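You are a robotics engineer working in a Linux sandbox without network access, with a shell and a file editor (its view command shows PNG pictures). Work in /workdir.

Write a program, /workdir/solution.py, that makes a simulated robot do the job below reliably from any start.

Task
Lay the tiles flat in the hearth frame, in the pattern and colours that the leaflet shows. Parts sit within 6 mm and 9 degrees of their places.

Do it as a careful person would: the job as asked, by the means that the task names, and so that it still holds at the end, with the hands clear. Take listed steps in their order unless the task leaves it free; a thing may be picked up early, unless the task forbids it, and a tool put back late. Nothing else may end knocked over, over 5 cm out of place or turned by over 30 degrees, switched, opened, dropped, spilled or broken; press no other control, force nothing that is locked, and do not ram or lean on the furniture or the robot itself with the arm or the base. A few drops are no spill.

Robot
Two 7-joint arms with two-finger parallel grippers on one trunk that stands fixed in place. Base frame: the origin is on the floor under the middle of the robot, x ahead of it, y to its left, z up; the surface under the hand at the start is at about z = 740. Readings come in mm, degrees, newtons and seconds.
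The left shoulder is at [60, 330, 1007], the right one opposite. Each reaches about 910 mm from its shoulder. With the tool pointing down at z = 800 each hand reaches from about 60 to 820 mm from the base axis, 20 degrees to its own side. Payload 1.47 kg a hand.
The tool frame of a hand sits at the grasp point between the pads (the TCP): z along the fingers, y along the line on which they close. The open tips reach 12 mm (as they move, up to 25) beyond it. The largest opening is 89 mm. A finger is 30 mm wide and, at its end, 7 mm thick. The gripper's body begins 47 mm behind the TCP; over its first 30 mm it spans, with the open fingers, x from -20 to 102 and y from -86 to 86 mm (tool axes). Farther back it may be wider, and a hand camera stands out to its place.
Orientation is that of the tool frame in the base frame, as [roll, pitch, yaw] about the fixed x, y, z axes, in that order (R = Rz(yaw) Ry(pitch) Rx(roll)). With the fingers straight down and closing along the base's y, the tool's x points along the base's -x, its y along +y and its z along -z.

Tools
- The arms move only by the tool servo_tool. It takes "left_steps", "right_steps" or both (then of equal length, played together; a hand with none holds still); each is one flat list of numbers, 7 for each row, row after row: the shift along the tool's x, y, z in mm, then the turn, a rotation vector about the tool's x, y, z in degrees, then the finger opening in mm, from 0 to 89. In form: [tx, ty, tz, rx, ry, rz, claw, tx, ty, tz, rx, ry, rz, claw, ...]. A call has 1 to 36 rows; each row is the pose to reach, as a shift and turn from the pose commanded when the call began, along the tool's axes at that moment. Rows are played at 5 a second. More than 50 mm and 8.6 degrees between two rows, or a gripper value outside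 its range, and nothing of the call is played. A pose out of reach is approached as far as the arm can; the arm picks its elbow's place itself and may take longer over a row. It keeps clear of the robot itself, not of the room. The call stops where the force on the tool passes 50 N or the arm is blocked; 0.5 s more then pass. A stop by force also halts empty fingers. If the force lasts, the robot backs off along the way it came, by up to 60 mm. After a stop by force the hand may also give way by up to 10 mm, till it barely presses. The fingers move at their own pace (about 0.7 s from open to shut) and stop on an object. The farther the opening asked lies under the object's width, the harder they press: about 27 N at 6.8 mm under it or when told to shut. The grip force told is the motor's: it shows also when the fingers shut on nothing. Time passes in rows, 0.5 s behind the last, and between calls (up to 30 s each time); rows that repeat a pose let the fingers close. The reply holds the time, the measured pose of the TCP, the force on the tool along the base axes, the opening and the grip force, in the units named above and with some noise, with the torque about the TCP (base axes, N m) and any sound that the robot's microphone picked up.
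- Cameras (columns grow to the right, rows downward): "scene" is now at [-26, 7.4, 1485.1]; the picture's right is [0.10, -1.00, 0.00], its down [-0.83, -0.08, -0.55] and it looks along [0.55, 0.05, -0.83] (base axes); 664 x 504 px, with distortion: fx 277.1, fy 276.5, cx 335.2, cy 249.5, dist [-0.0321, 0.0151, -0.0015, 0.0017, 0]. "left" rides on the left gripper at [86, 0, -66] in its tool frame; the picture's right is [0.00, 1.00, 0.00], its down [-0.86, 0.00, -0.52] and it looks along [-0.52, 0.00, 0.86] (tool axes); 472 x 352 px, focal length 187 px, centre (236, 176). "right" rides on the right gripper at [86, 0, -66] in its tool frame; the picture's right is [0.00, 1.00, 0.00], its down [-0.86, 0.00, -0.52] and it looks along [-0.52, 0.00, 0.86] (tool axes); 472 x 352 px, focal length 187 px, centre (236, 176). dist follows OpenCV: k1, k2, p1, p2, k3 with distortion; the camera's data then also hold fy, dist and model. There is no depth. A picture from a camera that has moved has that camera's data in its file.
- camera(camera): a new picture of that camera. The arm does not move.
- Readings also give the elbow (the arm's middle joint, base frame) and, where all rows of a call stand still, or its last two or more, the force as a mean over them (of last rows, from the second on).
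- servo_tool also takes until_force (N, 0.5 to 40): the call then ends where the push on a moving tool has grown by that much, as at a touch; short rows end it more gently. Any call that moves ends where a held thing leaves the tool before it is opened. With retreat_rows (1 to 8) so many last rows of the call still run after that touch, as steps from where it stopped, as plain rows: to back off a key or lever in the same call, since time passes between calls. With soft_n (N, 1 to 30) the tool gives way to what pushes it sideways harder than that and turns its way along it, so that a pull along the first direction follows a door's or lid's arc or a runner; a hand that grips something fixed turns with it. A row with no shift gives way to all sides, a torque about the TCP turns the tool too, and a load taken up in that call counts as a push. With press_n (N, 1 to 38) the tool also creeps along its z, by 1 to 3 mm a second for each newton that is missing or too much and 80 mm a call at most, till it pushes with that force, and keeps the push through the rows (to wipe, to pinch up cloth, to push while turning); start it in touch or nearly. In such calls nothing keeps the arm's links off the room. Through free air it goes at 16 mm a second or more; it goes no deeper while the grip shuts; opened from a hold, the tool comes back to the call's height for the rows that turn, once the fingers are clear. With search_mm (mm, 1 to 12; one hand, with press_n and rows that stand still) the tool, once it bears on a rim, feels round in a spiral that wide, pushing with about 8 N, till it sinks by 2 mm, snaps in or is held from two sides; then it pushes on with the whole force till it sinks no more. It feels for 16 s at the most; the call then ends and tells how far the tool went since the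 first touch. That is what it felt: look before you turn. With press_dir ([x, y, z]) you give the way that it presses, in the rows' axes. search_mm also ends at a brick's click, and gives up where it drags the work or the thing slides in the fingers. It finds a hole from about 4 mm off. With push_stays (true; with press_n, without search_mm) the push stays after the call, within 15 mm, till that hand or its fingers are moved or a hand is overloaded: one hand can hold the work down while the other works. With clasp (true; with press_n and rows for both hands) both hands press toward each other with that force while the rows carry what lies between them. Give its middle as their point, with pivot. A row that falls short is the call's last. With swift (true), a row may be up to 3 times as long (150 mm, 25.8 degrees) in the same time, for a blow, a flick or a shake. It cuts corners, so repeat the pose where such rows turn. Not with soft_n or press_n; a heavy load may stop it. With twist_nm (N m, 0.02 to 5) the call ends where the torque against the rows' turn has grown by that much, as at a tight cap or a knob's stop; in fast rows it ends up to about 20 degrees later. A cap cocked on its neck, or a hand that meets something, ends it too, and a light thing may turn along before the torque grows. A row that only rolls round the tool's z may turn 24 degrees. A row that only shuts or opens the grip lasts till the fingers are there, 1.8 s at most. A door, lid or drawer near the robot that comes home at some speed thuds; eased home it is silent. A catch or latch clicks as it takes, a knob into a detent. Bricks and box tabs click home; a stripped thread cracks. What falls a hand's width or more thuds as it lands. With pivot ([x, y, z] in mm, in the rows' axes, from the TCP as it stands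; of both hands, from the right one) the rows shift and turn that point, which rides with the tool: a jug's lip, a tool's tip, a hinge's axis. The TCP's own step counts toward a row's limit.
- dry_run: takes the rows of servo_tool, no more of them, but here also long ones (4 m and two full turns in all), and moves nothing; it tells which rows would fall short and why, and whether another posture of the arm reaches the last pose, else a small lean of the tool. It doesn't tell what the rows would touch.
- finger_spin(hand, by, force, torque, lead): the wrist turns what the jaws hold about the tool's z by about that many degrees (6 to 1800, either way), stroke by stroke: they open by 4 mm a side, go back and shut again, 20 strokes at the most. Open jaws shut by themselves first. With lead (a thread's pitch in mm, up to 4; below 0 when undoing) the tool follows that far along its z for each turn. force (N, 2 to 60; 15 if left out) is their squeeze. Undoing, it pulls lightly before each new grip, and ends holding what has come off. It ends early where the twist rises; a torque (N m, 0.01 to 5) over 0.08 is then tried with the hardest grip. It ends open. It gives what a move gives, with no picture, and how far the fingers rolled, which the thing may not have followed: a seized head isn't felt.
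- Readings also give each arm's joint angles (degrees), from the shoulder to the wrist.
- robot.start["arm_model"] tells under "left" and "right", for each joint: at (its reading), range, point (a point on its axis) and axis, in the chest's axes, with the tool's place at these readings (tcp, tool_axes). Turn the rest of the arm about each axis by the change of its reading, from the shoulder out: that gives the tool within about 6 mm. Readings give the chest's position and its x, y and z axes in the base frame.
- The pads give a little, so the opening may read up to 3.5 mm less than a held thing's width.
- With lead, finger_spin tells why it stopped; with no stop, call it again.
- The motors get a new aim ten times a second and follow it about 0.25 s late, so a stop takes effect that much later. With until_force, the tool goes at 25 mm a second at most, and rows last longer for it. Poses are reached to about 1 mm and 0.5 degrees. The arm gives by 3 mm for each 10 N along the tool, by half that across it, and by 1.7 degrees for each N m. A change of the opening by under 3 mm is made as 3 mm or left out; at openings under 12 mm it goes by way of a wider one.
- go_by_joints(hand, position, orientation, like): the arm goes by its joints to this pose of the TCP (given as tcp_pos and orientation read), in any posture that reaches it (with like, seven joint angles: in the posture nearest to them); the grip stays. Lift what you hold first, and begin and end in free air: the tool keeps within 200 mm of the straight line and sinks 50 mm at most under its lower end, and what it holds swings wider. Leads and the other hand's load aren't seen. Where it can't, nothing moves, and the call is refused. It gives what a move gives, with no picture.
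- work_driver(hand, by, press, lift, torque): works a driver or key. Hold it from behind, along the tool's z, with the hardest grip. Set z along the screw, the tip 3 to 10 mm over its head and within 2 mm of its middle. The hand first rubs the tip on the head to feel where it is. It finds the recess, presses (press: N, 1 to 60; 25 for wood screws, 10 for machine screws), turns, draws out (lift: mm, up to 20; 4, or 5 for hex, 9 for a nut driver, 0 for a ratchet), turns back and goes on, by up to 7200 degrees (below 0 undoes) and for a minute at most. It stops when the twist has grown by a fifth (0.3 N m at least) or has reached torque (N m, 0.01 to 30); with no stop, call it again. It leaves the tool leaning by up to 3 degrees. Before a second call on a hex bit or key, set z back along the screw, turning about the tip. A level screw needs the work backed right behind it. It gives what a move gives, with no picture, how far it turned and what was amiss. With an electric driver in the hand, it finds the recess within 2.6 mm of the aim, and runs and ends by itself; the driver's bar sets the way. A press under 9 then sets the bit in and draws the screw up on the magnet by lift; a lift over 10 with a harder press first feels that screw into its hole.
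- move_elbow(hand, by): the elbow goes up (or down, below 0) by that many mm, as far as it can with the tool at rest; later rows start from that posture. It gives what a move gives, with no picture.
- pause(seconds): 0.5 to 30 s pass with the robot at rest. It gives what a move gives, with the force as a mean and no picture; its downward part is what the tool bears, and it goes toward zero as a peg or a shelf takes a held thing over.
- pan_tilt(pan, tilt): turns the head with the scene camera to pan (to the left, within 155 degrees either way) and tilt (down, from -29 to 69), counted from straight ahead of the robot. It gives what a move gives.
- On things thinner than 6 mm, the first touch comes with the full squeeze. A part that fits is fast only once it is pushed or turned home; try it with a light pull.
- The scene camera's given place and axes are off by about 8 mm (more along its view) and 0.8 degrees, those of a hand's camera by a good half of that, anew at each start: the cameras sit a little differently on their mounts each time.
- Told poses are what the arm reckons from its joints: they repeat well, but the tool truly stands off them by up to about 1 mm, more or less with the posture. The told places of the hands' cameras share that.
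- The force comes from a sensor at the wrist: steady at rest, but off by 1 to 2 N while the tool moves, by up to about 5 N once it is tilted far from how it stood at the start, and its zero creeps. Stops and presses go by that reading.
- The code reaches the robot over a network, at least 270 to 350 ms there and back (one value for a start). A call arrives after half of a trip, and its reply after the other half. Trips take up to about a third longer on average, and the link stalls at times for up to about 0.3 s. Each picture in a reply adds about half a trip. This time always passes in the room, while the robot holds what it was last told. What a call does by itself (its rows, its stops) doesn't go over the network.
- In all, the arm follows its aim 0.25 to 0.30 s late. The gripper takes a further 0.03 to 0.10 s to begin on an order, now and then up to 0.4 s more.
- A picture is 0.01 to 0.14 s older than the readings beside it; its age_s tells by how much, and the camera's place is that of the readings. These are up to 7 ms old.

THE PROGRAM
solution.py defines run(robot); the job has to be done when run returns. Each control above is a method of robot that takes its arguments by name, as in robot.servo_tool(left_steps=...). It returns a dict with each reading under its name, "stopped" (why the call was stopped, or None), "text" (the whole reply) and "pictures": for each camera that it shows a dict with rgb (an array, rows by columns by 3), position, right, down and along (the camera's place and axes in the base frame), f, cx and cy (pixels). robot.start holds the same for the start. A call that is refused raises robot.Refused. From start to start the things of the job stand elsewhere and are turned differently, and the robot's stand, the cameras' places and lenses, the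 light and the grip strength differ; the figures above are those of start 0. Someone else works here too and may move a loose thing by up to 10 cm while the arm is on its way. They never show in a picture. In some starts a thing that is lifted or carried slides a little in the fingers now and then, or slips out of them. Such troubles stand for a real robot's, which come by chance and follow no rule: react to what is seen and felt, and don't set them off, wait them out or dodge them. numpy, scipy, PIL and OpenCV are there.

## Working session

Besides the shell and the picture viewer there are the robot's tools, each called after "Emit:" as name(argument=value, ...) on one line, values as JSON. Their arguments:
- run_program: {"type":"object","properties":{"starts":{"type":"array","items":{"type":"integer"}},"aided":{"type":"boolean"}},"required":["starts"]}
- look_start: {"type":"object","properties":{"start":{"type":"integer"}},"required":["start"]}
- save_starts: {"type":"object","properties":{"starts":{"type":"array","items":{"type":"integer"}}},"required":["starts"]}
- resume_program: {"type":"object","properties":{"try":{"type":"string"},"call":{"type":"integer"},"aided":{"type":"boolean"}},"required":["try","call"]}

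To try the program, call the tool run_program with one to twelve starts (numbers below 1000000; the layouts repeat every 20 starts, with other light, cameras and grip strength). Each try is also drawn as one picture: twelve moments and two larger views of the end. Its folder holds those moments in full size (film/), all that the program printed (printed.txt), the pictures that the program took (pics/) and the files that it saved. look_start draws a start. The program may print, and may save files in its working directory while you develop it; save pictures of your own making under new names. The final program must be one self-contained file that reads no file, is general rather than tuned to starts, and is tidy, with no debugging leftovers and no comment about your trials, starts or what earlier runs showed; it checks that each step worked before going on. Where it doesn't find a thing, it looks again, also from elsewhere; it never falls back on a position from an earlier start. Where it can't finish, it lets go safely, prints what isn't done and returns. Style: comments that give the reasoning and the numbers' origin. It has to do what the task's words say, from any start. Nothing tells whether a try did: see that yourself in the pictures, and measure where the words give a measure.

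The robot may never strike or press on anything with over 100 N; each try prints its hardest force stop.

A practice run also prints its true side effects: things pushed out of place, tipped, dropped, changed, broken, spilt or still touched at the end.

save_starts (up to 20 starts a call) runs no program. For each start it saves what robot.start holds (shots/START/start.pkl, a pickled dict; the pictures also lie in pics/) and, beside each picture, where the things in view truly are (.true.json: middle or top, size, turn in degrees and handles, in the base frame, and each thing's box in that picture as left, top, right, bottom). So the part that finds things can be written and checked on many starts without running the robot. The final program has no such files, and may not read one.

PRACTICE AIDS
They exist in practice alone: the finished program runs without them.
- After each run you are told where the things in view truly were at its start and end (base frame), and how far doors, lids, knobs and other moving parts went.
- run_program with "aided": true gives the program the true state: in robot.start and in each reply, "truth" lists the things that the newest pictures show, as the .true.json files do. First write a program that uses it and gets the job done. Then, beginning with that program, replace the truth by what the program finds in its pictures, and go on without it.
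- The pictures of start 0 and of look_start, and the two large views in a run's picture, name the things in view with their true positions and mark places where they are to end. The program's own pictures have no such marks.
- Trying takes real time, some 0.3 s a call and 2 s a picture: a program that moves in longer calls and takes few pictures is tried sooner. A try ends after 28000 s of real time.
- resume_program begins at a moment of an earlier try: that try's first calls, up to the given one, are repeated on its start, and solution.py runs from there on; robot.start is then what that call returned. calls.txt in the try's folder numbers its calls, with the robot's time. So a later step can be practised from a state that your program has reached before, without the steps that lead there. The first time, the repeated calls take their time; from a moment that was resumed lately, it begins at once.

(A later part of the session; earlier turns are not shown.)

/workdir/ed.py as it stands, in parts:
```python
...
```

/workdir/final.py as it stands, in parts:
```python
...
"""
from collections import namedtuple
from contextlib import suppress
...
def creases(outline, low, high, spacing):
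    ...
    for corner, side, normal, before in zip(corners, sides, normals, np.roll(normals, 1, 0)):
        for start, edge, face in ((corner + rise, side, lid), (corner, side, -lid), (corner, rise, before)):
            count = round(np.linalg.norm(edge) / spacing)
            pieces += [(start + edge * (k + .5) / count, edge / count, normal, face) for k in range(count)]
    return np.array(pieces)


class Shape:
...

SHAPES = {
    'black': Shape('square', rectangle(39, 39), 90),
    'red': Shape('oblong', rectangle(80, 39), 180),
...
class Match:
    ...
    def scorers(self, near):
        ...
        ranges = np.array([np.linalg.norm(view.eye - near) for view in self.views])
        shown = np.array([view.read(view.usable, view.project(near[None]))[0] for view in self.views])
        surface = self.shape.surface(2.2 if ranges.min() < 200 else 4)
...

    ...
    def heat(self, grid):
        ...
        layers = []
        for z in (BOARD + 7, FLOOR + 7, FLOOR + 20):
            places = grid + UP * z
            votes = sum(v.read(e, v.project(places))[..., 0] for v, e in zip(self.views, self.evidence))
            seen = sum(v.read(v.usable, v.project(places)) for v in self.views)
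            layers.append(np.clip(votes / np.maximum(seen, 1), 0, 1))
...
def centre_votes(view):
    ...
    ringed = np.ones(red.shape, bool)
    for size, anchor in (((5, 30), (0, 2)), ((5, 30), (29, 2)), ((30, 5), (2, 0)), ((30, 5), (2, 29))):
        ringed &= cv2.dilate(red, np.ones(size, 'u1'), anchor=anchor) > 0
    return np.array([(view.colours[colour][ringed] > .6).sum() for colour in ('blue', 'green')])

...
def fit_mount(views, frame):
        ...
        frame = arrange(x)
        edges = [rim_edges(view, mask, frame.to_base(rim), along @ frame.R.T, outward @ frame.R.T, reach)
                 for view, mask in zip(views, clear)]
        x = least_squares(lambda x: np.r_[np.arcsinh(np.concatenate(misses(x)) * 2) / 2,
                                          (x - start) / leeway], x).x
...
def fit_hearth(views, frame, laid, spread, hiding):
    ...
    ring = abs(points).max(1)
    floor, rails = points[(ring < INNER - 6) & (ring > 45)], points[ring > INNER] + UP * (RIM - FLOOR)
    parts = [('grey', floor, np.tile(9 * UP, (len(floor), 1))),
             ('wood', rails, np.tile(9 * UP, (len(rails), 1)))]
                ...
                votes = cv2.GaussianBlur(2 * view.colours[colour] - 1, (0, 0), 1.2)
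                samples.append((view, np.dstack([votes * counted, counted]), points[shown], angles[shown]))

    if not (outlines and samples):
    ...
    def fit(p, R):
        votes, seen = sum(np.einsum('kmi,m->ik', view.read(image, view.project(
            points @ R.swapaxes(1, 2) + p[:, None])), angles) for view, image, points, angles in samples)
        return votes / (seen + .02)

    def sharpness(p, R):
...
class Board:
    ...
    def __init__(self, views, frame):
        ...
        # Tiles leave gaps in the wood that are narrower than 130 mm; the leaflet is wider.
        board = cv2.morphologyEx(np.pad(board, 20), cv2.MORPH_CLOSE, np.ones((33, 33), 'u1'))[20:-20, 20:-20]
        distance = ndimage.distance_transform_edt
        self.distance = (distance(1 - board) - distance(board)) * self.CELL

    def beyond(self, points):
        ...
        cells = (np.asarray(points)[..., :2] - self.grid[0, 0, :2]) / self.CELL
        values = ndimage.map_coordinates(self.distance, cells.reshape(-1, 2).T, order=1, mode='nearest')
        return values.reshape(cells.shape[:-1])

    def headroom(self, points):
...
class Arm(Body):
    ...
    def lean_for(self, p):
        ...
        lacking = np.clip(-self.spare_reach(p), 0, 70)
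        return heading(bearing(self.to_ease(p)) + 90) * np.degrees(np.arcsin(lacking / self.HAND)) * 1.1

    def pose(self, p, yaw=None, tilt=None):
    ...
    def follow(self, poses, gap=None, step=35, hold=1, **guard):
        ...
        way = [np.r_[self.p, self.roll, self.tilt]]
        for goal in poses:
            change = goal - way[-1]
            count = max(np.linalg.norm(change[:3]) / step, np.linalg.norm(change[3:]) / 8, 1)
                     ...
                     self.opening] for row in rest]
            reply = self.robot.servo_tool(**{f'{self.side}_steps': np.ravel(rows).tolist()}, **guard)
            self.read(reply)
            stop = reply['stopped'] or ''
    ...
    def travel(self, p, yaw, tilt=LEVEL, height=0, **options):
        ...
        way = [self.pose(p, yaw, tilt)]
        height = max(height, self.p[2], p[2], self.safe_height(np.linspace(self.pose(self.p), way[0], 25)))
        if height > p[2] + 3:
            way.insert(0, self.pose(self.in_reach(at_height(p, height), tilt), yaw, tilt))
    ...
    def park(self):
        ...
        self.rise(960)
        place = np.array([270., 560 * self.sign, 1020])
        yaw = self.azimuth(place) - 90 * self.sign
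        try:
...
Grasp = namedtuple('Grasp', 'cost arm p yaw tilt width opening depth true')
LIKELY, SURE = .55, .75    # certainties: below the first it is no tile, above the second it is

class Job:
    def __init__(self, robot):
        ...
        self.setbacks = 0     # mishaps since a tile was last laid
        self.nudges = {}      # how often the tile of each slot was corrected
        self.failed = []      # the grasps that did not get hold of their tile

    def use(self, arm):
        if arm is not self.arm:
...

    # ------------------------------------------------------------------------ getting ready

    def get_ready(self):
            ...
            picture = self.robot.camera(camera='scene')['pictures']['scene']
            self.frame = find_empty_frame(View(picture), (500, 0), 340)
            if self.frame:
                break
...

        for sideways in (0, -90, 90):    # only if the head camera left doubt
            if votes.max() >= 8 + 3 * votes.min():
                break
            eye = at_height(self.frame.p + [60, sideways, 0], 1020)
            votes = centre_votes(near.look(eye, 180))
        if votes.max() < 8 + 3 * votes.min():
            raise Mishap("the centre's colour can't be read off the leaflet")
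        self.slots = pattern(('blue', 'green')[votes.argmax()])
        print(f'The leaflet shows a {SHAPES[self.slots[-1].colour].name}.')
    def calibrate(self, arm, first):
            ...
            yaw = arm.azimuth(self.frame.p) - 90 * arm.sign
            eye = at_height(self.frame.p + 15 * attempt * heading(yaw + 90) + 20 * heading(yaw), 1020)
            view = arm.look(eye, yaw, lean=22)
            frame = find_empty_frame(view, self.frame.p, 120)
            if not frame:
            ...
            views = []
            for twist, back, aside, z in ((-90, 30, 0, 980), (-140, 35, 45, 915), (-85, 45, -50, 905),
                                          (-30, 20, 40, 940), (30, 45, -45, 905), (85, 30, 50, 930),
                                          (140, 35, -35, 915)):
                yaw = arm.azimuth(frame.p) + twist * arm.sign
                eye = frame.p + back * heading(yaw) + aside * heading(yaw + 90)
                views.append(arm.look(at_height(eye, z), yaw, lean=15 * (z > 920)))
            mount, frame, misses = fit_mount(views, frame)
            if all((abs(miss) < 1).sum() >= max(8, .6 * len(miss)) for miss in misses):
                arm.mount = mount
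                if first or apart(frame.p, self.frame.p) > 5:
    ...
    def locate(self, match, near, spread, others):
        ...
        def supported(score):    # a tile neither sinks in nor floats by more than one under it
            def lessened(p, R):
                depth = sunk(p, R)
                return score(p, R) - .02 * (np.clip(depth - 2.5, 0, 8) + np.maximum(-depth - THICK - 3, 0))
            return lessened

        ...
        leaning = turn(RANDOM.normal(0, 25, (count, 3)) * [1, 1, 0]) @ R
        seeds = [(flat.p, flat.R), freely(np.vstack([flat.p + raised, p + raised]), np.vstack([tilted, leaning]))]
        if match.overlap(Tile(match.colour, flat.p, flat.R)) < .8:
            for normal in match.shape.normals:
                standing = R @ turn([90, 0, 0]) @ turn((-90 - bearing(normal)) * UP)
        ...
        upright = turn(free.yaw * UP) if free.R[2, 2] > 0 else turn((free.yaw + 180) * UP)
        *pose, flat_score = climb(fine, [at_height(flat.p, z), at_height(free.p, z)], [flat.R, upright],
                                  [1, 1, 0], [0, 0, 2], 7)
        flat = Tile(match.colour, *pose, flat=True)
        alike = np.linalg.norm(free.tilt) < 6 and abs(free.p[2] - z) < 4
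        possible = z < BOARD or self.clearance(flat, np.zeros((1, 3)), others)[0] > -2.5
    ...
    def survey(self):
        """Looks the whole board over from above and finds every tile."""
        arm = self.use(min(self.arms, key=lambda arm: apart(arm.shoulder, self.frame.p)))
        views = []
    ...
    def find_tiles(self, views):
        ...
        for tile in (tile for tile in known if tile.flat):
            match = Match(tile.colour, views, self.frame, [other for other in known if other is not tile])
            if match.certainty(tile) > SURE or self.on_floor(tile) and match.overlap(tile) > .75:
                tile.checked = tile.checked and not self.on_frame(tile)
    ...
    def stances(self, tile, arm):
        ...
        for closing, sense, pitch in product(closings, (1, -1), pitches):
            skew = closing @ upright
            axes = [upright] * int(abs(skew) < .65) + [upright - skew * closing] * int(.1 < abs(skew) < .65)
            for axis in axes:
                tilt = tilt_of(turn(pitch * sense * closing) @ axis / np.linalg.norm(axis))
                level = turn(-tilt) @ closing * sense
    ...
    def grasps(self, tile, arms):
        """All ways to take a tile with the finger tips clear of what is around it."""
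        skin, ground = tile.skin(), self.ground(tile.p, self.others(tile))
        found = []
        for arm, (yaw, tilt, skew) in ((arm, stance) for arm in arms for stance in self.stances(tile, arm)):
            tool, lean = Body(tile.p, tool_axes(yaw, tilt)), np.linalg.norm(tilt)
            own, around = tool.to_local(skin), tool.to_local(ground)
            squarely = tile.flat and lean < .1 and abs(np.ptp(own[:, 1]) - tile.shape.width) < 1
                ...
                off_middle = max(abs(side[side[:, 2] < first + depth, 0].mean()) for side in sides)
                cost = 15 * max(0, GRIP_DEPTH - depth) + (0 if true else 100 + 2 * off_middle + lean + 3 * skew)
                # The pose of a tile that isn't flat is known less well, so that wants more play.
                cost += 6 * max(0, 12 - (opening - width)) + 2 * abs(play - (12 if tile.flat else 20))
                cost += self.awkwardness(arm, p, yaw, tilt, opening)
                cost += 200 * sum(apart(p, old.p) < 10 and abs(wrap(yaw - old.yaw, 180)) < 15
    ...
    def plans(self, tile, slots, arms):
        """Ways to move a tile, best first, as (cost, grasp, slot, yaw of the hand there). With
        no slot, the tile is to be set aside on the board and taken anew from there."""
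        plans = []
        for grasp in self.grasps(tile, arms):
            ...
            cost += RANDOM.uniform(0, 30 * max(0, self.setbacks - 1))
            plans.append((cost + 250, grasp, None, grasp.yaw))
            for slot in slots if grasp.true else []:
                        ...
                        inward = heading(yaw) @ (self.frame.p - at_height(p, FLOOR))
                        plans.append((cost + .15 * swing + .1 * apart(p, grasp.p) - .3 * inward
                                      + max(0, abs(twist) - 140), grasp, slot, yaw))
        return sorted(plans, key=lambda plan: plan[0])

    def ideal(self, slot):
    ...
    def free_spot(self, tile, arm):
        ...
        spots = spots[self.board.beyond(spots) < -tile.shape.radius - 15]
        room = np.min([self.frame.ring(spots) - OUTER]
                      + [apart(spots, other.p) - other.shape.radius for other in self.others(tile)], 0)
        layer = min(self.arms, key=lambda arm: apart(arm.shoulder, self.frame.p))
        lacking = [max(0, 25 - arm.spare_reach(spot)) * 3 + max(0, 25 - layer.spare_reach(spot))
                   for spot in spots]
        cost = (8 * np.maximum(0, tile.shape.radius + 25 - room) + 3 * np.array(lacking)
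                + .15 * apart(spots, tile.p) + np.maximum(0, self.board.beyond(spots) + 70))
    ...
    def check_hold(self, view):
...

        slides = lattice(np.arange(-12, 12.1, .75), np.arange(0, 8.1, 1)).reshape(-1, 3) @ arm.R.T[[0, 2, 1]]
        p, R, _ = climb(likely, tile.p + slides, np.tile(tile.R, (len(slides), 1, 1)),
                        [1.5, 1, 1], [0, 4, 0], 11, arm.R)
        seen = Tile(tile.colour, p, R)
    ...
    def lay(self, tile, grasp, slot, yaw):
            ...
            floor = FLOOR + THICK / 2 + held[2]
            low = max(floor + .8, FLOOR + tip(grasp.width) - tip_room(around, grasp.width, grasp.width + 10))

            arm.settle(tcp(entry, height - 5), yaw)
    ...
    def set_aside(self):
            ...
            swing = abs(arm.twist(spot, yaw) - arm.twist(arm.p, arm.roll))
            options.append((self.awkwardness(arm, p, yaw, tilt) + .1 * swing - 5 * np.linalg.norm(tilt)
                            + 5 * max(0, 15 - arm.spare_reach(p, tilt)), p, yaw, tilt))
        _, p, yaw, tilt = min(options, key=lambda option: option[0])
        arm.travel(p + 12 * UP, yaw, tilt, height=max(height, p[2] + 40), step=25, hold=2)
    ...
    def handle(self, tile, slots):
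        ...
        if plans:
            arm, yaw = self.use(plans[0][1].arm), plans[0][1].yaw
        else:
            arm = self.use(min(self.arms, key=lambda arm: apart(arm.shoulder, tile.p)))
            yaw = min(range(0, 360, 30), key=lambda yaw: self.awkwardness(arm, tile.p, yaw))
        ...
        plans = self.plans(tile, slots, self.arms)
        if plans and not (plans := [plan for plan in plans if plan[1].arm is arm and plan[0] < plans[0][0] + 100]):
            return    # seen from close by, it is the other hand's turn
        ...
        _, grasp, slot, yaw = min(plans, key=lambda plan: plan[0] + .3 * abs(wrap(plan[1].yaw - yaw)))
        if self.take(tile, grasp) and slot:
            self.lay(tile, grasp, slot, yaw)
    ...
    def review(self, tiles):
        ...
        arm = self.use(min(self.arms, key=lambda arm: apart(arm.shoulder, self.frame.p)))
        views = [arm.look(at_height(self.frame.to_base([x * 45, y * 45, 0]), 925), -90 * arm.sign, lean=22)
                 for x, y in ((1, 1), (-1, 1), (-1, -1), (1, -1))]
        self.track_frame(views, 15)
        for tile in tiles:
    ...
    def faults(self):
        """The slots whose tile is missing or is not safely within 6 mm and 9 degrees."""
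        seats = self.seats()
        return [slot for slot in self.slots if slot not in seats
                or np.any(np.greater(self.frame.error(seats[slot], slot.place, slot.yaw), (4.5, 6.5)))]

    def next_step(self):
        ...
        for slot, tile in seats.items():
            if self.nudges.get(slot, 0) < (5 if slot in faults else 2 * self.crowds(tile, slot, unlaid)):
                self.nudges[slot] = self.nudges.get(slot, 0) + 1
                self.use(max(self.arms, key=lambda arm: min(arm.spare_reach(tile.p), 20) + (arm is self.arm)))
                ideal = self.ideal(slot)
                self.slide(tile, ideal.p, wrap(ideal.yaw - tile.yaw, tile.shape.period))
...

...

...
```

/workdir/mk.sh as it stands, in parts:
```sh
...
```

```bash
cd /workdir && cp final.py final_before.py && python3 - <<'E'
from ed import *
sub(g,'''        for start, edge, face in ((corner + rise, side, lid), (corner, side, -lid), (corner, rise, before)):
            count = round(np.linalg.norm(edge) / spacing)
            pieces += [(start + edge * (k + .5) / count, edge / count, normal, face) for k in range(count)]
''','''        for start, edge, face in ((corner + rise, side, lid), (corner, side, -lid),
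                                  (corner, rise, before)):
            count = round(np.linalg.norm(edge) / spacing)
            pieces += [(start + edge * (k + .5) / count, edge / count, normal, face)
                       for k in range(count)]
''')
sub(g,'''SHAPES = {
''','''# The kit's tiles by their colour. Of the two centres the leaflet shows one; the other is spare.
SHAPES = {
''')
sub(v,"np.array([view.read(view.usable, view.project(near[None]))[0] for view in self.views])","np.array([v.read(v.usable, v.project(near[None]))[0] for v in self.views])")
sub(v,'''            votes = sum(v.read(e, v.project(places))[..., 0] for v, e in zip(self.views, self.evidence))
''','''            votes = sum(view.read(evidence, view.project(places))[..., 0]
                        for view, evidence in zip(self.views, self.evidence))
''')
sub(v,'''        for z in (BOARD + 7, FLOOR + 7, FLOOR + 20):
''','''        for z in (BOARD + 7, FLOOR + 7, FLOOR + 20):    # on the board, in the frame, on a laid one
''')
sub(v,'''    for size, anchor in (((5, 30), (0, 2)), ((5, 30), (29, 2)), ((30, 5), (2, 0)), ((30, 5), (2, 29))):
''','''    for size, anchor in (((5, 30), (0, 2)), ((5, 30), (29, 2)),
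                         ((30, 5), (2, 0)), ((30, 5), (2, 29))):
''')
sub(v,'''        edges = [rim_edges(view, mask, frame.to_base(rim), along @ frame.R.T, outward @ frame.R.T, reach)
                 for view, mask in zip(views, clear)]
''','''        placed = frame.to_base(rim), along @ frame.R.T, outward @ frame.R.T
        edges = [rim_edges(view, mask, *placed, reach) for view, mask in zip(views, clear)]
''')
sub(v,'''    floor, rails = points[(ring < INNER - 6) & (ring > 45)], points[ring > INNER] + UP * (RIM - FLOOR)
''','''    floor = points[(ring < INNER - 6) & (ring > 45)]
    rails = points[ring > INNER] + UP * (RIM - FLOOR)
''')
sub(v,'''                samples.append((view, np.dstack([votes * counted, counted]), points[shown], angles[shown]))
''','''                image = np.dstack([votes * counted, counted])
                samples.append((view, image, points[shown], angles[shown]))
''')
sub(v,'''        votes, seen = sum(np.einsum('kmi,m->ik', view.read(image, view.project(
            points @ R.swapaxes(1, 2) + p[:, None])), angles) for view, image, points, angles in samples)
''','''        votes, seen = sum(
            angles @ view.read(image, view.project(points @ R.swapaxes(1, 2) + p[:, None]))
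            for view, image, points, angles in samples).T
''')
sub(v,'''        board = cv2.morphologyEx(np.pad(board, 20), cv2.MORPH_CLOSE, np.ones((33, 33), 'u1'))[20:-20, 20:-20]
        distance = ndimage.distance_transform_edt
''','''        board = cv2.morphologyEx(np.pad(board, 20), cv2.MORPH_CLOSE, np.ones((33, 33), 'u1'))
        board, distance = board[20:-20, 20:-20], ndimage.distance_transform_edt
''')
sub(v,'''        values = ndimage.map_coordinates(self.distance, cells.reshape(-1, 2).T, order=1, mode='nearest')
''','''        values = ndimage.map_coordinates(self.distance, cells.reshape(-1, 2).T, order=1,
                                         mode='nearest')
''')
sub(a,'''        return heading(bearing(self.to_ease(p)) + 90) * np.degrees(np.arcsin(lacking / self.HAND)) * 1.1
''','''        angle = np.degrees(np.arcsin(lacking / self.HAND)) * 1.1    # a tenth to spare
        return heading(bearing(self.to_ease(p)) + 90) * angle
''')
sub(a,'''            reply = self.robot.servo_tool(**{f'{self.side}_steps': np.ravel(rows).tolist()}, **guard)
''','''            steps = {f'{self.side}_steps': np.ravel(rows).tolist()}
            reply = self.robot.servo_tool(**steps, **guard)
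''')
sub(a,'''        for goal in poses:
            change''','''        for goal in poses:    # a row may take 50 mm and 8.6 degrees, and a call 36 rows
            change''')
sub(a,'''        height = max(height, self.p[2], p[2], self.safe_height(np.linspace(self.pose(self.p), way[0], 25)))
''','''        straight = np.linspace(self.pose(self.p), way[0], 25)
        height = max(height, self.p[2], p[2], self.safe_height(straight))
''')
sub(a,'''        place = np.array([270., 560 * self.sign, 1020])
''','''        place = np.array([270., 560 * self.sign, 1020])    # 310 mm from the shoulder, level with it
''')
sub(j,'''            eye = at_height(self.frame.p + 15 * attempt * heading(yaw + 90) + 20 * heading(yaw), 1020)
            view = arm.look(eye, yaw, lean=22)
''','''            eye = self.frame.p + 15 * attempt * heading(yaw + 90) + 20 * heading(yaw)
            view = arm.look(at_height(eye, 1020), yaw, lean=22)
''')
sub(j,'''            for twist, back, aside, z in ((-90, 30, 0, 980), (-140, 35, 45, 915), (-85, 45, -50, 905),
                                          (-30, 20, 40, 940), (30, 45, -45, 905), (85, 30, 50, 930),
                                          (140, 35, -35, 915)):
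''','''            for twist, back, aside, z in ((-90, 30, 0, 980), (-140, 35, 45, 915),
                                          (-85, 45, -50, 905), (-30, 20, 40, 940),
                                          (30, 45, -45, 905), (85, 30, 50, 930),
                                          (140, 35, -35, 915)):
''')
sub(j,'''            mount, frame, misses = fit_mount(views, frame)
''','''            mount, frame, misses = fit_mount(views, frame)
            # It holds if in every view most of the rim falls within a pixel of the fit.
''')
sub(j,'''                return score(p, R) - .02 * (np.clip(depth - 2.5, 0, 8) + np.maximum(-depth - THICK - 3, 0))
''','''                amiss = np.clip(depth - 2.5, 0, 8) + np.maximum(-depth - THICK - 3, 0)
                return score(p, R) - .02 * amiss
''')
sub(j,'''        seeds = [(flat.p, flat.R), freely(np.vstack([flat.p + raised, p + raised]), np.vstack([tilted, leaning]))]
''','''        seeds = [(flat.p, flat.R),
                 freely(np.vstack([flat.p + raised, p + raised]), np.vstack([tilted, leaning]))]
''')
sub(j,'''        *pose, flat_score = climb(fine, [at_height(flat.p, z), at_height(free.p, z)], [flat.R, upright],
                                  [1, 1, 0], [0, 0, 2], 7)
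''','''        *pose, flat_score = climb(fine, [at_height(flat.p, z), at_height(free.p, z)],
                                  [flat.R, upright], [1, 1, 0], [0, 0, 2], 7)
''')
sub(j,'''        alike = np.linalg.norm(free.tilt) < 6''','''        # On a level tile the free fit strays by up to 6 degrees and 4 mm, and gains up to 0.1.
        alike = np.linalg.norm(free.tilt) < 6''')
sub(j,'''            match = Match(tile.colour, views, self.frame, [other for other in known if other is not tile])
''','''            match = Match(tile.colour, views, self.frame, [t for t in known if t is not tile])
''')
sub(j,'''            skew = closing @ upright
            axes = [upright] * int(abs(skew) < .65) + [upright - skew * closing] * int(.1 < abs(skew) < .65)
            for axis in axes:
''','''            # Sides that slant by 6 to 40 degrees are taken as they are, or with the hand squared.
            skew = closing @ upright
            if abs(skew) >= .65:
                continue
            for axis in [upright, upright - skew * closing] if abs(skew) > .1 else [upright]:
''')
sub(j,'''        """All ways to take a tile with the finger tips clear of what is around it."""
''','''        """All ways to take a tile with the finger tips clear of what is around it.

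        Costs only rank the ways: 100 is about the trouble of a rough grasp, 250 that of setting
        a tile aside and taking it anew, and 40 that of changing hands.
        """
''')
sub(j,'''        for arm, (yaw, tilt, skew) in ((arm, stance) for arm in arms for stance in self.stances(tile, arm)):
''','''        stances = [(arm, *stance) for arm in arms for stance in self.stances(tile, arm)]
        for arm, yaw, tilt, skew in stances:
''')
sub(j,'''                cost = 15 * max(0, GRIP_DEPTH - depth) + (0 if true else 100 + 2 * off_middle + lean + 3 * skew)
                # The pose of a tile that isn't flat is known less well, so that wants more play.
                cost += 6 * max(0, 12 - (opening - width)) + 2 * abs(play - (12 if tile.flat else 20))
''','''                cost = 0 if true else 100 + 2 * off_middle + lean + 3 * skew
                cost += 15 * max(0, GRIP_DEPTH - depth) + 6 * max(0, 12 - (opening - width))
                # The pose of a tile that isn't flat is known less well, so that wants more play.
                cost += 2 * abs(play - (12 if tile.flat else 20))
''')
sub(j,'''        room = np.min([self.frame.ring(spots) - OUTER]
                      + [apart(spots, other.p) - other.shape.radius for other in self.others(tile)], 0)
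''','''        room = np.min([self.frame.ring(spots) - OUTER]
                      + [apart(spots, t.p) - t.shape.radius for t in self.others(tile)], 0)
''')
sub(j,'''        cost = (8 * np.maximum(0, tile.shape.radius + 25 - room)''','''        # An open finger needs 24 mm beside the tile, and the hand's body 70 mm to the edge.
        cost = (8 * np.maximum(0, tile.shape.radius + 25 - room)''')
sub(j,'''        slides = lattice(np.arange(-12, 12.1, .75), np.arange(0, 8.1, 1)).reshape(-1, 3) @ arm.R.T[[0, 2, 1]]
''','''        slides = lattice(np.arange(-12, 12.1, .75), np.arange(0, 8.1, 1)).reshape(-1, 3)
        slides = slides @ arm.R.T[[0, 2, 1]]    # along the pads and down them
''')
sub(j,'''            low = max(floor + .8, FLOOR + tip(grasp.width) - tip_room(around, grasp.width, grasp.width + 10))
''','''            room = tip_room(around, grasp.width, grasp.width + 10)
            low = max(floor + .8, FLOOR + tip(grasp.width) - room)
''')
sub(j,'''            options.append((self.awkwardness(arm, p, yaw, tilt) + .1 * swing - 5 * np.linalg.norm(tilt)
                            + 5 * max(0, 15 - arm.spare_reach(p, tilt)), p, yaw, tilt))
''','''            cost = self.awkwardness(arm, p, yaw, tilt) + .1 * swing - 5 * np.linalg.norm(tilt)
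            options.append((cost + 5 * max(0, 15 - arm.spare_reach(p, tilt)), p, yaw, tilt))
''')
between(j,'''        if plans and not (plans :=''','''        if self.take(tile, grasp) and slot:''','''        if not plans:    # the fingers have no room, so it is first dragged into the open
            shifts = lattice(*[np.arange(-15, 16, 3)] * 2).reshape(-1, 3)
            room = self.clearance(tile, shifts, self.others(tile))
            room += RANDOM.uniform(0, 1, len(room)) - .1 * np.linalg.norm(shifts, axis=1)
            self.drag(tile, tile.p + shifts[room.argmax()])
            self.setbacks += 1
            return
        plans = [plan for plan in plans if plan.grasp.arm is arm and plan.cost < plans[0].cost + 100]
        if not plans:
            return    # seen from close by, it is the other hand's turn
        _, grasp, slot, yaw = min(plans, key=lambda p: p.cost + .3 * abs(wrap(p.grasp.yaw - yaw)))
''')
sub(j,"plans = [plan for plan in plans if plan.grasp.arm is arm and plan.cost < plans[0].cost + 100]","plans = [p for p in plans if p.grasp.arm is arm and p.cost < plans[0].cost + 100]")
sub(j,"arm, yaw = self.use(plans[0][1].arm), plans[0][1].yaw","arm, yaw = self.use(plans[0].grasp.arm), plans[0].grasp.yaw")
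sub(j,'''LIKELY, SURE =''','''# A way to move a tile to a slot, with the hand at this yaw there. With no slot, the tile is to
# be set aside on the board and taken anew from there.
Plan = namedtuple('Plan', 'cost grasp slot yaw')
LIKELY, SURE =''')
sub(j,'''        """Ways to move a tile, best first, as (cost, grasp, slot, yaw of the hand there). With
        no slot, the tile is to be set aside on the board and taken anew from there."""
''','''        """The ways to move a tile, best first."""
''')
sub(j,"plans.append((cost + 250, grasp, None, grasp.yaw))","plans.append(Plan(cost + 250, grasp, None, grasp.yaw))")
sub(j,'''                        plans.append((cost + .15 * swing + .1 * apart(p, grasp.p) - .3 * inward
                                      + max(0, abs(twist) - 140), grasp, slot, yaw))
        return sorted(plans, key=lambda plan: plan[0])
''','''                        effort = .15 * swing + .1 * apart(p, grasp.p) + max(0, abs(twist) - 140)
                        plans.append(Plan(cost + effort - .3 * inward, grasp, slot, yaw))
        return sorted(plans, key=lambda plan: plan.cost)
''')
sub(j,'''            choice = len({plan[2] for plan in plans if plan[2]})
            return (plans[0][0] if plans else 2000)''','''            choice = len({plan.slot for plan in plans if plan.slot})
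            return (plans[0].cost if plans else 2000)''')
sub(j,'''        views = [arm.look(at_height(self.frame.to_base([x * 45, y * 45, 0]), 925), -90 * arm.sign, lean=22)
                 for x, y in ((1, 1), (-1, 1), (-1, -1), (1, -1))]
''','''        eyes = self.frame.to_base([(45, 45, 160), (-45, 45, 160), (-45, -45, 160), (45, -45, 160)])
        views = [arm.look(eye, -90 * arm.sign, lean=22) for eye in eyes]
''')
sub(j,'''        """The slots whose tile is missing or is not safely within 6 mm and 9 degrees."""
        seats = self.seats()
        return [slot for slot in self.slots if slot not in seats
                or np.any(np.greater(self.frame.error(seats[slot], slot.place, slot.yaw), (4.5, 6.5)))]
''','''        """The slots whose tile is missing or is not safely within 6 mm and 9 degrees."""
        seats, allowed = self.seats(), (4.5, 6.5)    # the rest is for the measuring's error
        return [slot for slot in self.slots if slot not in seats
                or np.greater(self.frame.error(seats[slot], slot.place, slot.yaw), allowed).any()]
''')
sub(j,'''            if self.nudges.get(slot, 0) < (5 if slot in faults else 2 * self.crowds(tile, slot, unlaid)):
                self.nudges[slot] = self.nudges.get(slot, 0) + 1
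                self.use(max(self.arms, key=lambda arm: min(arm.spare_reach(tile.p), 20) + (arm is self.arm)))
''','''            tries = 5 if slot in faults else 2 if self.crowds(tile, slot, unlaid) else 0
            if self.nudges[slot] < tries:
                self.nudges[slot] += 1
                if self.arm.spare_reach(tile.p) < 20:
                    self.use(max(self.arms, key=lambda arm: arm.spare_reach(tile.p)))
''')
sub(j,"        self.nudges = {}      # how often the tile of each slot was corrected\n        self.failed = []      # the grasps that did not get hold of their tile\n","        self.failed = []      # the grasps that did not get hold of their tile\n        self.nudges = Counter()    # how often the tile of each slot was corrected\n")
sub(g,"from collections import namedtuple","from collections import Counter, namedtuple")
sub(j,'''        loose = [tile for tile in self.tiles if tile.colour == due[0].colour and tile not in seats.values()]
''','''        loose = [t for t in self.tiles if t.colour == due[0].colour and t not in seats.values()]
''')
# the arm nearest to the frame
s=open(j).read()
s=s.replace("min(self.arms, key=lambda arm: apart(arm.shoulder, self.frame.p))","self.nearer(self.frame)").replace("min(self.arms, key=lambda arm: apart(arm.shoulder, tile.p))","self.nearer(tile)")
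open(j,'w').write(s)
sub(j,'''    # ------------------------------------------------------------------------ getting ready
''','''    def nearer(self, body):
        return min(self.arms, key=lambda arm: apart(arm.shoulder, body.p))

    # ------------------------------------------------------------------------ getting ready
''')
sub(j,'''    def work(self):
        # 13 tiles take 13 steps; the rest is for slips and for tiles that are moved.
        confirmed = False
''','''    def work(self):
        """Goes on until a last review finds nothing to do, or until it gets nowhere."""
        confirmed = False
        # 13 tiles take 13 steps; the rest is for slips and for tiles that are moved.
''')
sub(j,'''        for sideways in (0, -90, 90):    # only if the head camera left doubt
            if votes.max() >= 8 + 3 * votes.min():
                break
            eye = at_height(self.frame.p + [60, sideways, 0], 1020)
            votes = centre_votes(near.look(eye, 180))
        if votes.max() < 8 + 3 * votes.min():
            raise Mishap("the centre's colour can't be read off the leaflet")
''','''        # A few stray pixels prove nothing. In doubt the hand looks, from closer by.
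        eyes = [at_height(self.frame.p + [60, sideways, 0], 1020) for sideways in (90, -90, 0)]
        while votes.max() < 8 + 3 * votes.min():
            if not eyes:
                raise Mishap("the centre's colour can't be read off the leaflet")
            votes = centre_votes(near.look(eyes.pop(), 180))
''')
sub(j,'''            self.frame = find_empty_frame(View(picture), (500, 0), 340)
''','''            self.frame = find_empty_frame(View(picture), (500, 0), 340)    # all the hands reach
''')
sub(j,"# all the hands reach","# all within reach")
E
./mk.sh; awk 'length>100 {print FILENAME":"FNR": "length": "$0}' parts/[1-4]_*.py; python3 pl2.py 017_start9 272 280 2; python3 pl2.py 017_start10 210 216 2; cat ev_h.py | head -30
```

```text
1596 final.py
276 cream [389.8 -41.9 758.5] tilt 0 True beyond -109.0 28 0.04s
     left 127 [-1.9 -7.8 18.7] yaw 76 [0. 0.] w 54.0 open 66 depth 10.0 False
     left 127 [ -3.8 -15.6  18.7] yaw 76 [0. 0.] w 54.0 open 66 depth 10.0 False
211 red [361.1 472.2 755.3] tilt 19 False beyond 14.0 222 0.19s
     left 182 [ 4.9 -5.6 20.7] yaw 111 [34.7 20.7] w 80.0 open 89 depth 15.1 False
     left 198 [ 4.9 -5.6 20.7] yaw 111 [34.7 20.7] w 80.0 open 89 depth 15.1 False
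215 red [361.  472.2 754.6] tilt 15 False beyond 14.0 156 0.15s
     left 262 [-1.6  3.7 20.2] yaw 110 [37.  14.7] w 82.0 open 89 depth 6.2 False
     left 278 [-1.6  3.7 20.2] yaw 110 [37.  14.7] w 82.0 open 89 depth 6.2 False
# evaluate frame tracking against truth
from off import *
from lab import trueframe,truetiles
import sys,time
np.set_printoptions(precision=1,suppress=True)
for run in sys.argv[1:]:
    R=Rec(run); out={}
    for r in R.rec:
        if r['kind']!='hearth' or r['spread']>20: continue
        R.cache={}; V=[R.view(d) for d in r['views']]; tf=trueframe(V[-1].picture['truth'])
        if tf is None: continue
        tt=truetiles(V[-1].picture['truth'])
        # prior: the truth, disturbed
        laid=[];hid=[T(t) for t in r['hiding']]
        fr=Frame(tf.p+np.r_[RANDOM.normal(0,1.5,2),0],tf.yaw+RANDOM.normal(0,.7))
        for t in r['laid']:
            t=T(t); u=min([u for u in tt if u.colour==t.colour],key=lambda u:apart(u.p,t.p),default=t)
            if apart(u.p,t.p)>8: u=t
            laid.append(Tile(t.colour,at_height(fr.to_base(tf.to_local(u.p)),FLOOR+6.5),fr.R@tf.R.T@u.R,True))
        t0=time.time(); f,fit=fit_hearth(V,fr,laid,r['spread'],hid)
        ref=V[0].eye*[1,1,0]; near=min([t.p for t in hid if tf.ring(t.p)<90] or [tf.p],key=lambda p:apart(p,ref))
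        e=f.to_base(tf.to_local(near))-near
        out.setdefault(len(V),[]).append([r['n'],e[0],e[1],wrap(f.yaw-tf.yaw,90),fit*10,time.time()-t0])
    for k,x in sorted(out.items()):
        x=np.array(x); print(run,k,len(x),'mean',x.mean(0)[1:],'std',x.std(0)[1:4],'minfit',x[:,4].min().round(1),'worst',x[np.linalg.norm(x[:,1:3]-np.median(x[:,1:3],0),axis=1).argmax(),:4])
```

```bash
cd /workdir && cat > eq.py <<'E'
from off import *
import final as F, final_before as B
R=Rec('019_start27'); n=0
for r in R.rec:
    if r['kind']!='hearth' or n>14: continue
    n+=1; R.cache={}; V=[R.view(d) for d in r['views']]; out=[]
    for M in (F,B):
        M.RANDOM=np.random.default_rng(1)
        f,fit=M.fit_hearth(V,Frame(*r['frame']),[T(t) for t in r['laid']],r['spread'],[T(t) for t in r['hiding']]); out.append(np.r_[f.p[:2],f.yaw,fit])
    print(abs(out[0]-out[1]).max().round(4),end=' ')
E
python3 eq.py
cat > q2.py <<'E'

# exercise the fall-back branches of get_ready: head turned away, leaflet read by the hand
_cv=centre_votes; _n=[0]
def centre_votes(view):
    _n[0]+=1; r=_cv(view); print('votes',r)
    return r*(_n[0]>3)
def _run(robot):
    robot.pan_tilt(pan=100,tilt=0)
    job=Job(robot)
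    try: job.get_ready()
    finally: job.recover()
E
./mk.sh q2.py
```

```text
0.0 0.0 0.0 0.0 0.0 0.0 0.0 0.0 0.0 0.0 0.0 0.0 0.0 0.0 0.0 1596 final.py
```

Emit:
run_program(starts=[24,28,30], aided=true)

```text
start 24: the program ran to its end; ended at 121 s after 55 calls; force stops 0; side effects: none; picture: runs/020_start24/film.png
truly, at the start (base frame, mm): square tile middle [445.0, 298.0, 758.0], turned 71.0 degrees; oblong tile middle [695.0, 267.0, 758.0], turned 14.0 degrees; triangle tile middle [513.0, -14.0, 758.0], turned -85.0 degrees; square tile middle [397.0, -88.0, 758.0], turned -155.0 degrees; oblong tile middle [453.0, 381.0, 758.0], turned -160.0 degrees; triangle tile middle [513.0, -89.0, 758.0], turned -92.0 degrees; square tile middle [585.0, -13.0, 758.0], turned -85.0 degrees; oblong tile middle [572.0, 319.0, 758.0], turned 81.0 degrees; triangle tile middle [658.0, -14.0, 758.0], turned -87.0 degrees; square tile middle [585.0, -88.0, 758.0], turned -92.0 degrees; oblong tile middle [672.0, 357.0, 758.0], turned 40.0 degrees; triangle tile middle [698.0, -72.0, 758.0], turned -153.0 degrees; centre tile middle [699.0, 75.0, 758.0], turned -55.0 degrees; hearth frame middle [540.0, 140.0, 761.0], turned -90.0 degrees; spare tile middle [700.0, 190.0, 758.0], turned -86.0 degrees; folded orange t-shirt middle [601.0, -308.0, 769.0], turned -89.0 degrees
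truly, at the end (base frame, mm): square tile middle [445.0, 298.0, 758.0], turned 71.0 degrees; oblong tile middle [695.0, 267.0, 758.0], turned 14.0 degrees; triangle tile middle [513.0, -14.0, 758.0], turned -85.0 degrees; square tile middle [397.0, -88.0, 758.0], turned -155.0 degrees; oblong tile middle [453.0, 381.0, 758.0], turned -160.0 degrees; triangle tile middle [513.0, -89.0, 758.0], turned -92.0 degrees; square tile middle [585.0, -13.0, 758.0], turned -85.0 degrees; oblong tile middle [572.0, 319.0, 758.0], turned 81.0 degrees; triangle tile middle [658.0, -14.0, 758.0], turned -87.0 degrees; square tile middle [585.0, -88.0, 758.0], turned -92.0 degrees; oblong tile middle [672.0, 357.0, 758.0], turned 40.0 degrees; triangle tile middle [698.0, -72.0, 758.0], turned -153.0 degrees; centre tile middle [699.0, 75.0, 758.0], turned -55.0 degrees; orange t-shirt middle [558.0, 586.0, 788.0], its own corners (two of the hem, then the upper outer ends) [[566.0, 493.0, 747.0], [539.0, 597.0, 746.0], [687.0, 506.0, 756.0], [498.0, 517.0, 745.0]], the middle of its top edge [590.0, 697.0, 749.0], 12% lying open; laundry tote middle [580.0, 595.0, 782.0], turned -90.0 degrees
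votes [92  0]
votes [463   0]
votes [320   0]
votes [658   0]
The leaflet shows a blue centre.

start 28: the program ran to its end; ended at 122 s after 55 calls; force stops 0; side effects: none; picture: runs/020_start28/film.png
truly, at the start (base frame, mm): square tile middle [271.0, -149.0, 758.0], turned -34.0 degrees; oblong tile middle [296.0, 158.0, 758.0], turned 81.0 degrees; triangle tile middle [356.0, -152.0, 758.0], turned 120.0 degrees; square tile middle [290.0, -238.0, 758.0], turned -94.0 degrees; oblong tile middle [361.0, 267.0, 757.0], turned -92.0 degrees; triangle tile middle [363.0, -239.0, 758.0], turned -92.0 degrees; square tile middle [447.0, -147.0, 758.0], turned 93.0 degrees; oblong tile middle [475.0, 266.0, 756.0], turned -11.0 degrees; triangle tile middle [525.0, -178.0, 758.0], turned 124.0 degrees; square tile middle [435.0, -238.0, 758.0], turned -92.0 degrees; oblong tile middle [431.0, 157.0, 758.0], turned 177.0 degrees; triangle tile middle [508.0, -239.0, 758.0], turned -94.0 degrees; centre tile middle [548.0, -107.0, 758.0], turned -84.0 degrees; folded orange t-shirt middle [451.0, -457.0, 769.0], turned -89.0 degrees; hearth frame middle [390.0, -10.0, 761.0], turned -90.0 degrees; folded orange t-shirt middle [457.0, -453.0, 749.0], turned -91.0 degrees
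truly, at the end (base frame, mm): square tile middle [271.0, -149.0, 758.0], turned -34.0 degrees; oblong tile middle [296.0, 158.0, 758.0], turned 81.0 degrees; triangle tile middle [356.0, -152.0, 758.0], turned 120.0 degrees; square tile middle [290.0, -238.0, 758.0], turned -94.0 degrees; oblong tile middle [361.0, 267.0, 757.0], turned -92.0 degrees; triangle tile middle [363.0, -239.0, 758.0], turned -92.0 degrees; square tile middle [447.0, -147.0, 758.0], turned 93.0 degrees; oblong tile middle [475.0, 266.0, 756.0], turned -11.0 degrees; triangle tile middle [525.0, -178.0, 758.0], turned 124.0 degrees; square tile middle [435.0, -238.0, 758.0], turned -92.0 degrees; oblong tile middle [431.0, 157.0, 758.0], turned 177.0 degrees; triangle tile middle [508.0, -239.0, 758.0], turned -94.0 degrees; centre tile middle [548.0, -107.0, 758.0], turned -84.0 degrees; orange t-shirt middle [408.0, 437.0, 788.0], its own corners (two of the hem, then the upper outer ends) [[416.0, 343.0, 747.0], [389.0, 447.0, 746.0], [537.0, 356.0, 756.0], [348.0, 368.0, 745.0]], the middle of its top edge [440.0, 547.0, 749.0], 12% lying open; laundry tote middle [430.0, 445.0, 782.0], turned -90.0 degrees; folded orange t-shirt middle [451.0, -457.0, 769.0], turned -89.0 degrees
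votes [82  0]
votes [259   0]
votes [429   0]
votes [536   0]
The leaflet shows a blue centre.

start 30: the program ran to its end; ended at 120 s after 55 calls; force stops 0; side effects: none; picture: runs/020_start30/film.png
truly, at the start (base frame, mm): square tile middle [339.0, 48.0, 758.0], turned 31.0 degrees; oblong tile middle [379.0, 363.0, 758.0], turned 34.0 degrees; triangle tile middle [413.0, 36.0, 758.0], turned -85.0 degrees; square tile middle [340.0, -38.0, 758.0], turned -94.0 degrees; oblong tile middle [362.0, 472.0, 755.0], turned 24.0 degrees; triangle tile middle [413.0, -39.0, 758.0], turned -92.0 degrees; square tile middle [485.0, 37.0, 758.0], turned -85.0 degrees; oblong tile middle [531.0, 444.0, 758.0], turned 166.0 degrees; triangle tile middle [615.0, 360.0, 758.0], turned 119.0 degrees; square tile middle [485.0, -38.0, 758.0], turned -92.0 degrees; oblong tile middle [298.0, 264.0, 758.0], turned 85.0 degrees; triangle tile middle [558.0, -39.0, 758.0], turned -94.0 degrees; centre tile middle [611.0, 53.0, 758.0], turned 41.0 degrees; folded orange t-shirt middle [501.0, -257.0, 769.0], turned -89.0 degrees; folded orange t-shirt middle [507.0, -253.0, 749.0], turned -91.0 degrees; spare tile middle [600.0, 240.0, 758.0], turned -86.0 degrees
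truly, at the end (base frame, mm): square tile middle [339.0, 48.0, 758.0], turned 31.0 degrees; oblong tile middle [379.0, 363.0, 758.0], turned 34.0 degrees; triangle tile middle [413.0, 36.0, 758.0], turned -85.0 degrees; square tile middle [340.0, -38.0, 758.0], turned -94.0 degrees; oblong tile middle [362.0, 472.0, 755.0], turned 24.0 degrees; triangle tile middle [413.0, -39.0, 758.0], turned -92.0 degrees; square tile middle [485.0, 37.0, 758.0], turned -85.0 degrees; oblong tile middle [531.0, 444.0, 758.0], turned 166.0 degrees; triangle tile middle [615.0, 360.0, 758.0], turned 119.0 degrees; square tile middle [485.0, -38.0, 758.0], turned -92.0 degrees; oblong tile middle [298.0, 264.0, 758.0], turned 85.0 degrees; triangle tile middle [558.0, -39.0, 758.0], turned -94.0 degrees; centre tile middle [611.0, 53.0, 758.0], turned 41.0 degrees; orange t-shirt middle [458.0, 637.0, 788.0], its own corners (two of the hem, then the upper outer ends) [[466.0, 543.0, 747.0], [439.0, 647.0, 746.0], [587.0, 556.0, 756.0], [398.0, 568.0, 745.0]], the middle of its top edge [490.0, 747.0, 749.0], 12% lying open; laundry tote middle [480.0, 645.0, 782.0], turned -90.0 degrees
votes [55  0]
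votes [327   0]
votes [439   0]
votes [624   0]
The leaflet shows a blue centre.
```

```bash
cd /workdir && rm -rf parts_v5 && cp -r parts parts_v5 && ./mk.sh final && cmp solution.py final.py && grep -n -i -E "truth|open\(|pickle|debug|trial|earlier run|start [0-9]|TODO|print\(" solution.py; python3 - <<'E'
import ast,re
src=open('/workdir/solution.py').read(); t=ast.parse(src)
names=[n.name for n in ast.walk(t) if isinstance(n,(ast.FunctionDef,ast.ClassDef))]
names+=[x.id for n in t.body if isinstance(n,ast.Assign) for tg in n.targets for x in ast.walk(tg) if isinstance(x,ast.Name)]
names+=[a.asname or a.name for n in t.body if isinstance(n,(ast.Import,ast.ImportFrom)) for a in n.names]
print('unused:',[n for n in names if len(re.findall(r'\b'+re.escape(n)+r'\b',src))<2])
E
sed -n '/^class Job/,/def level/p' solution.py | head -100
```

```text
1596 final.py
935:        print(f'The leaflet shows a {SHAPES[self.slots[-1].colour].name}.')
1572:                print(f'Setback: {mishap}.')
1586:        print(f'Stopping: {trouble}.')
1592:        print('Not done: no tile is laid.')
1594:        print(f'Not done: missing or out of place: {", ".join(faults)}.')
1596:        print('All 13 tiles lie in their places.')
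unused: ['run']
class Job:
    def __init__(self, robot):
        self.robot = robot
        self.arms = [Arm(robot, 'left'), Arm(robot, 'right')]
        self.arm = self.frame = self.board = None    # arm: the one at work; the other is parked
        self.tiles, self.slots = [], []
        self.hold = None      # the held tile's pose in the tool frame
        self.stale = True     # the scene has to be surveyed
        self.setbacks = 0     # mishaps since a tile was last laid
        self.failed = []      # the grasps that did not get hold of their tile
        self.nudges = Counter()    # how often the tile of each slot was corrected

    def use(self, arm):
        if arm is not self.arm:
            if self.arm:
                self.arm.park()
            self.arm = arm
        return arm

    def nearer(self, body):
        return min(self.arms, key=lambda arm: apart(arm.shoulder, body.p))

    # ------------------------------------------------------------------------ getting ready

    def get_ready(self):
        for arm in self.arms:
            arm.park()
        for pan, tilt in ((None, None), (0, 55), (25, 55), (-25, 55)):
            if pan is not None:
                self.robot.pan_tilt(pan=pan, tilt=tilt)
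            picture = self.robot.camera(camera='scene')['pictures']['scene']
            self.frame = find_empty_frame(View(picture), (500, 0), 340)    # all within reach
            if self.frame:
                break
        else:
            raise Mishap('the frame is nowhere to be seen')
        votes = centre_votes(View(picture, floor_colour(View(picture), self.frame)))

        # The nearer arm comes last, as it will do most of the work.
        far, near = sorted(self.arms, key=lambda arm: -apart(arm.shoulder, self.frame.p))
        for arm in (far, near):
            self.calibrate(self.use(arm), first=arm is far)

        # A few stray pixels prove nothing. In doubt the hand looks, from closer by.
        eyes = [at_height(self.frame.p + [60, sideways, 0], 1020) for sideways in (90, -90, 0)]
        while votes.max() < 8 + 3 * votes.min():
            if not eyes:
                raise Mishap("the centre's colour can't be read off the leaflet")
            votes = centre_votes(near.look(eyes.pop(), 180))
        self.slots = pattern(('blue', 'green')[votes.argmax()])
        print(f'The leaflet shows a {SHAPES[self.slots[-1].colour].name}.')

    def calibrate(self, arm, first):
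        """Zeroes a hand's height on the frame's floor and fits its camera's mount. The second
        hand's places are then shifted to agree with the first's."""
        for attempt in range(4):
            yaw = arm.azimuth(self.frame.p) - 90 * arm.sign
            eye = self.frame.p + 15 * attempt * heading(yaw + 90) + 20 * heading(yaw)
            view = arm.look(at_height(eye, 1020), yaw, lean=22)
            frame = find_empty_frame(view, self.frame.p, 120)
            if not frame:
                continue
            arm.white = arm.white * floor_colour(view, frame)

            spot = arm.in_reach(at_height(frame.p, FLOOR + tip(0)))
            arm.travel(spot + 22 * UP, yaw, gap=0, hold=3)
            if not arm.feel(spot - 15 * UP, force=2):
                continue
            arm.shift_origin((arm.p - spot) * UP)
            arm.move(spot + 45 * UP)

            # A wrong mount moves the rim's picture with the wrist's turn; a wrong frame doesn't.
            views = []
            for twist, back, aside, z in ((-90, 30, 0, 980), (-140, 35, 45, 915),
                                          (-85, 45, -50, 905), (-30, 20, 40, 940),
                                          (30, 45, -45, 905), (85, 30, 50, 930),
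                                          (140, 35, -35, 915)):
                yaw = arm.azimuth(frame.p) + twist * arm.sign
                eye = frame.p + back * heading(yaw) + aside * heading(yaw + 90)
                views.append(arm.look(at_height(eye, z), yaw, lean=15 * (z > 920)))
            mount, frame, misses = fit_mount(views, frame)
            # It holds if in every view most of the rim falls within a pixel of the fit.
            if all((abs(miss) < 1).sum() >= max(8, .6 * len(miss)) for miss in misses):
                arm.mount = mount
                if first or apart(frame.p, self.frame.p) > 5:
                    self.frame = frame
                arm.shift_origin(frame.p - self.frame.p)
                return
        raise Mishap(f"the {arm.side} hand's camera can't be calibrated on the frame")

    # ------------------------------------------------------------------- knowing what is where

    def level(self, points, margin=8):
```

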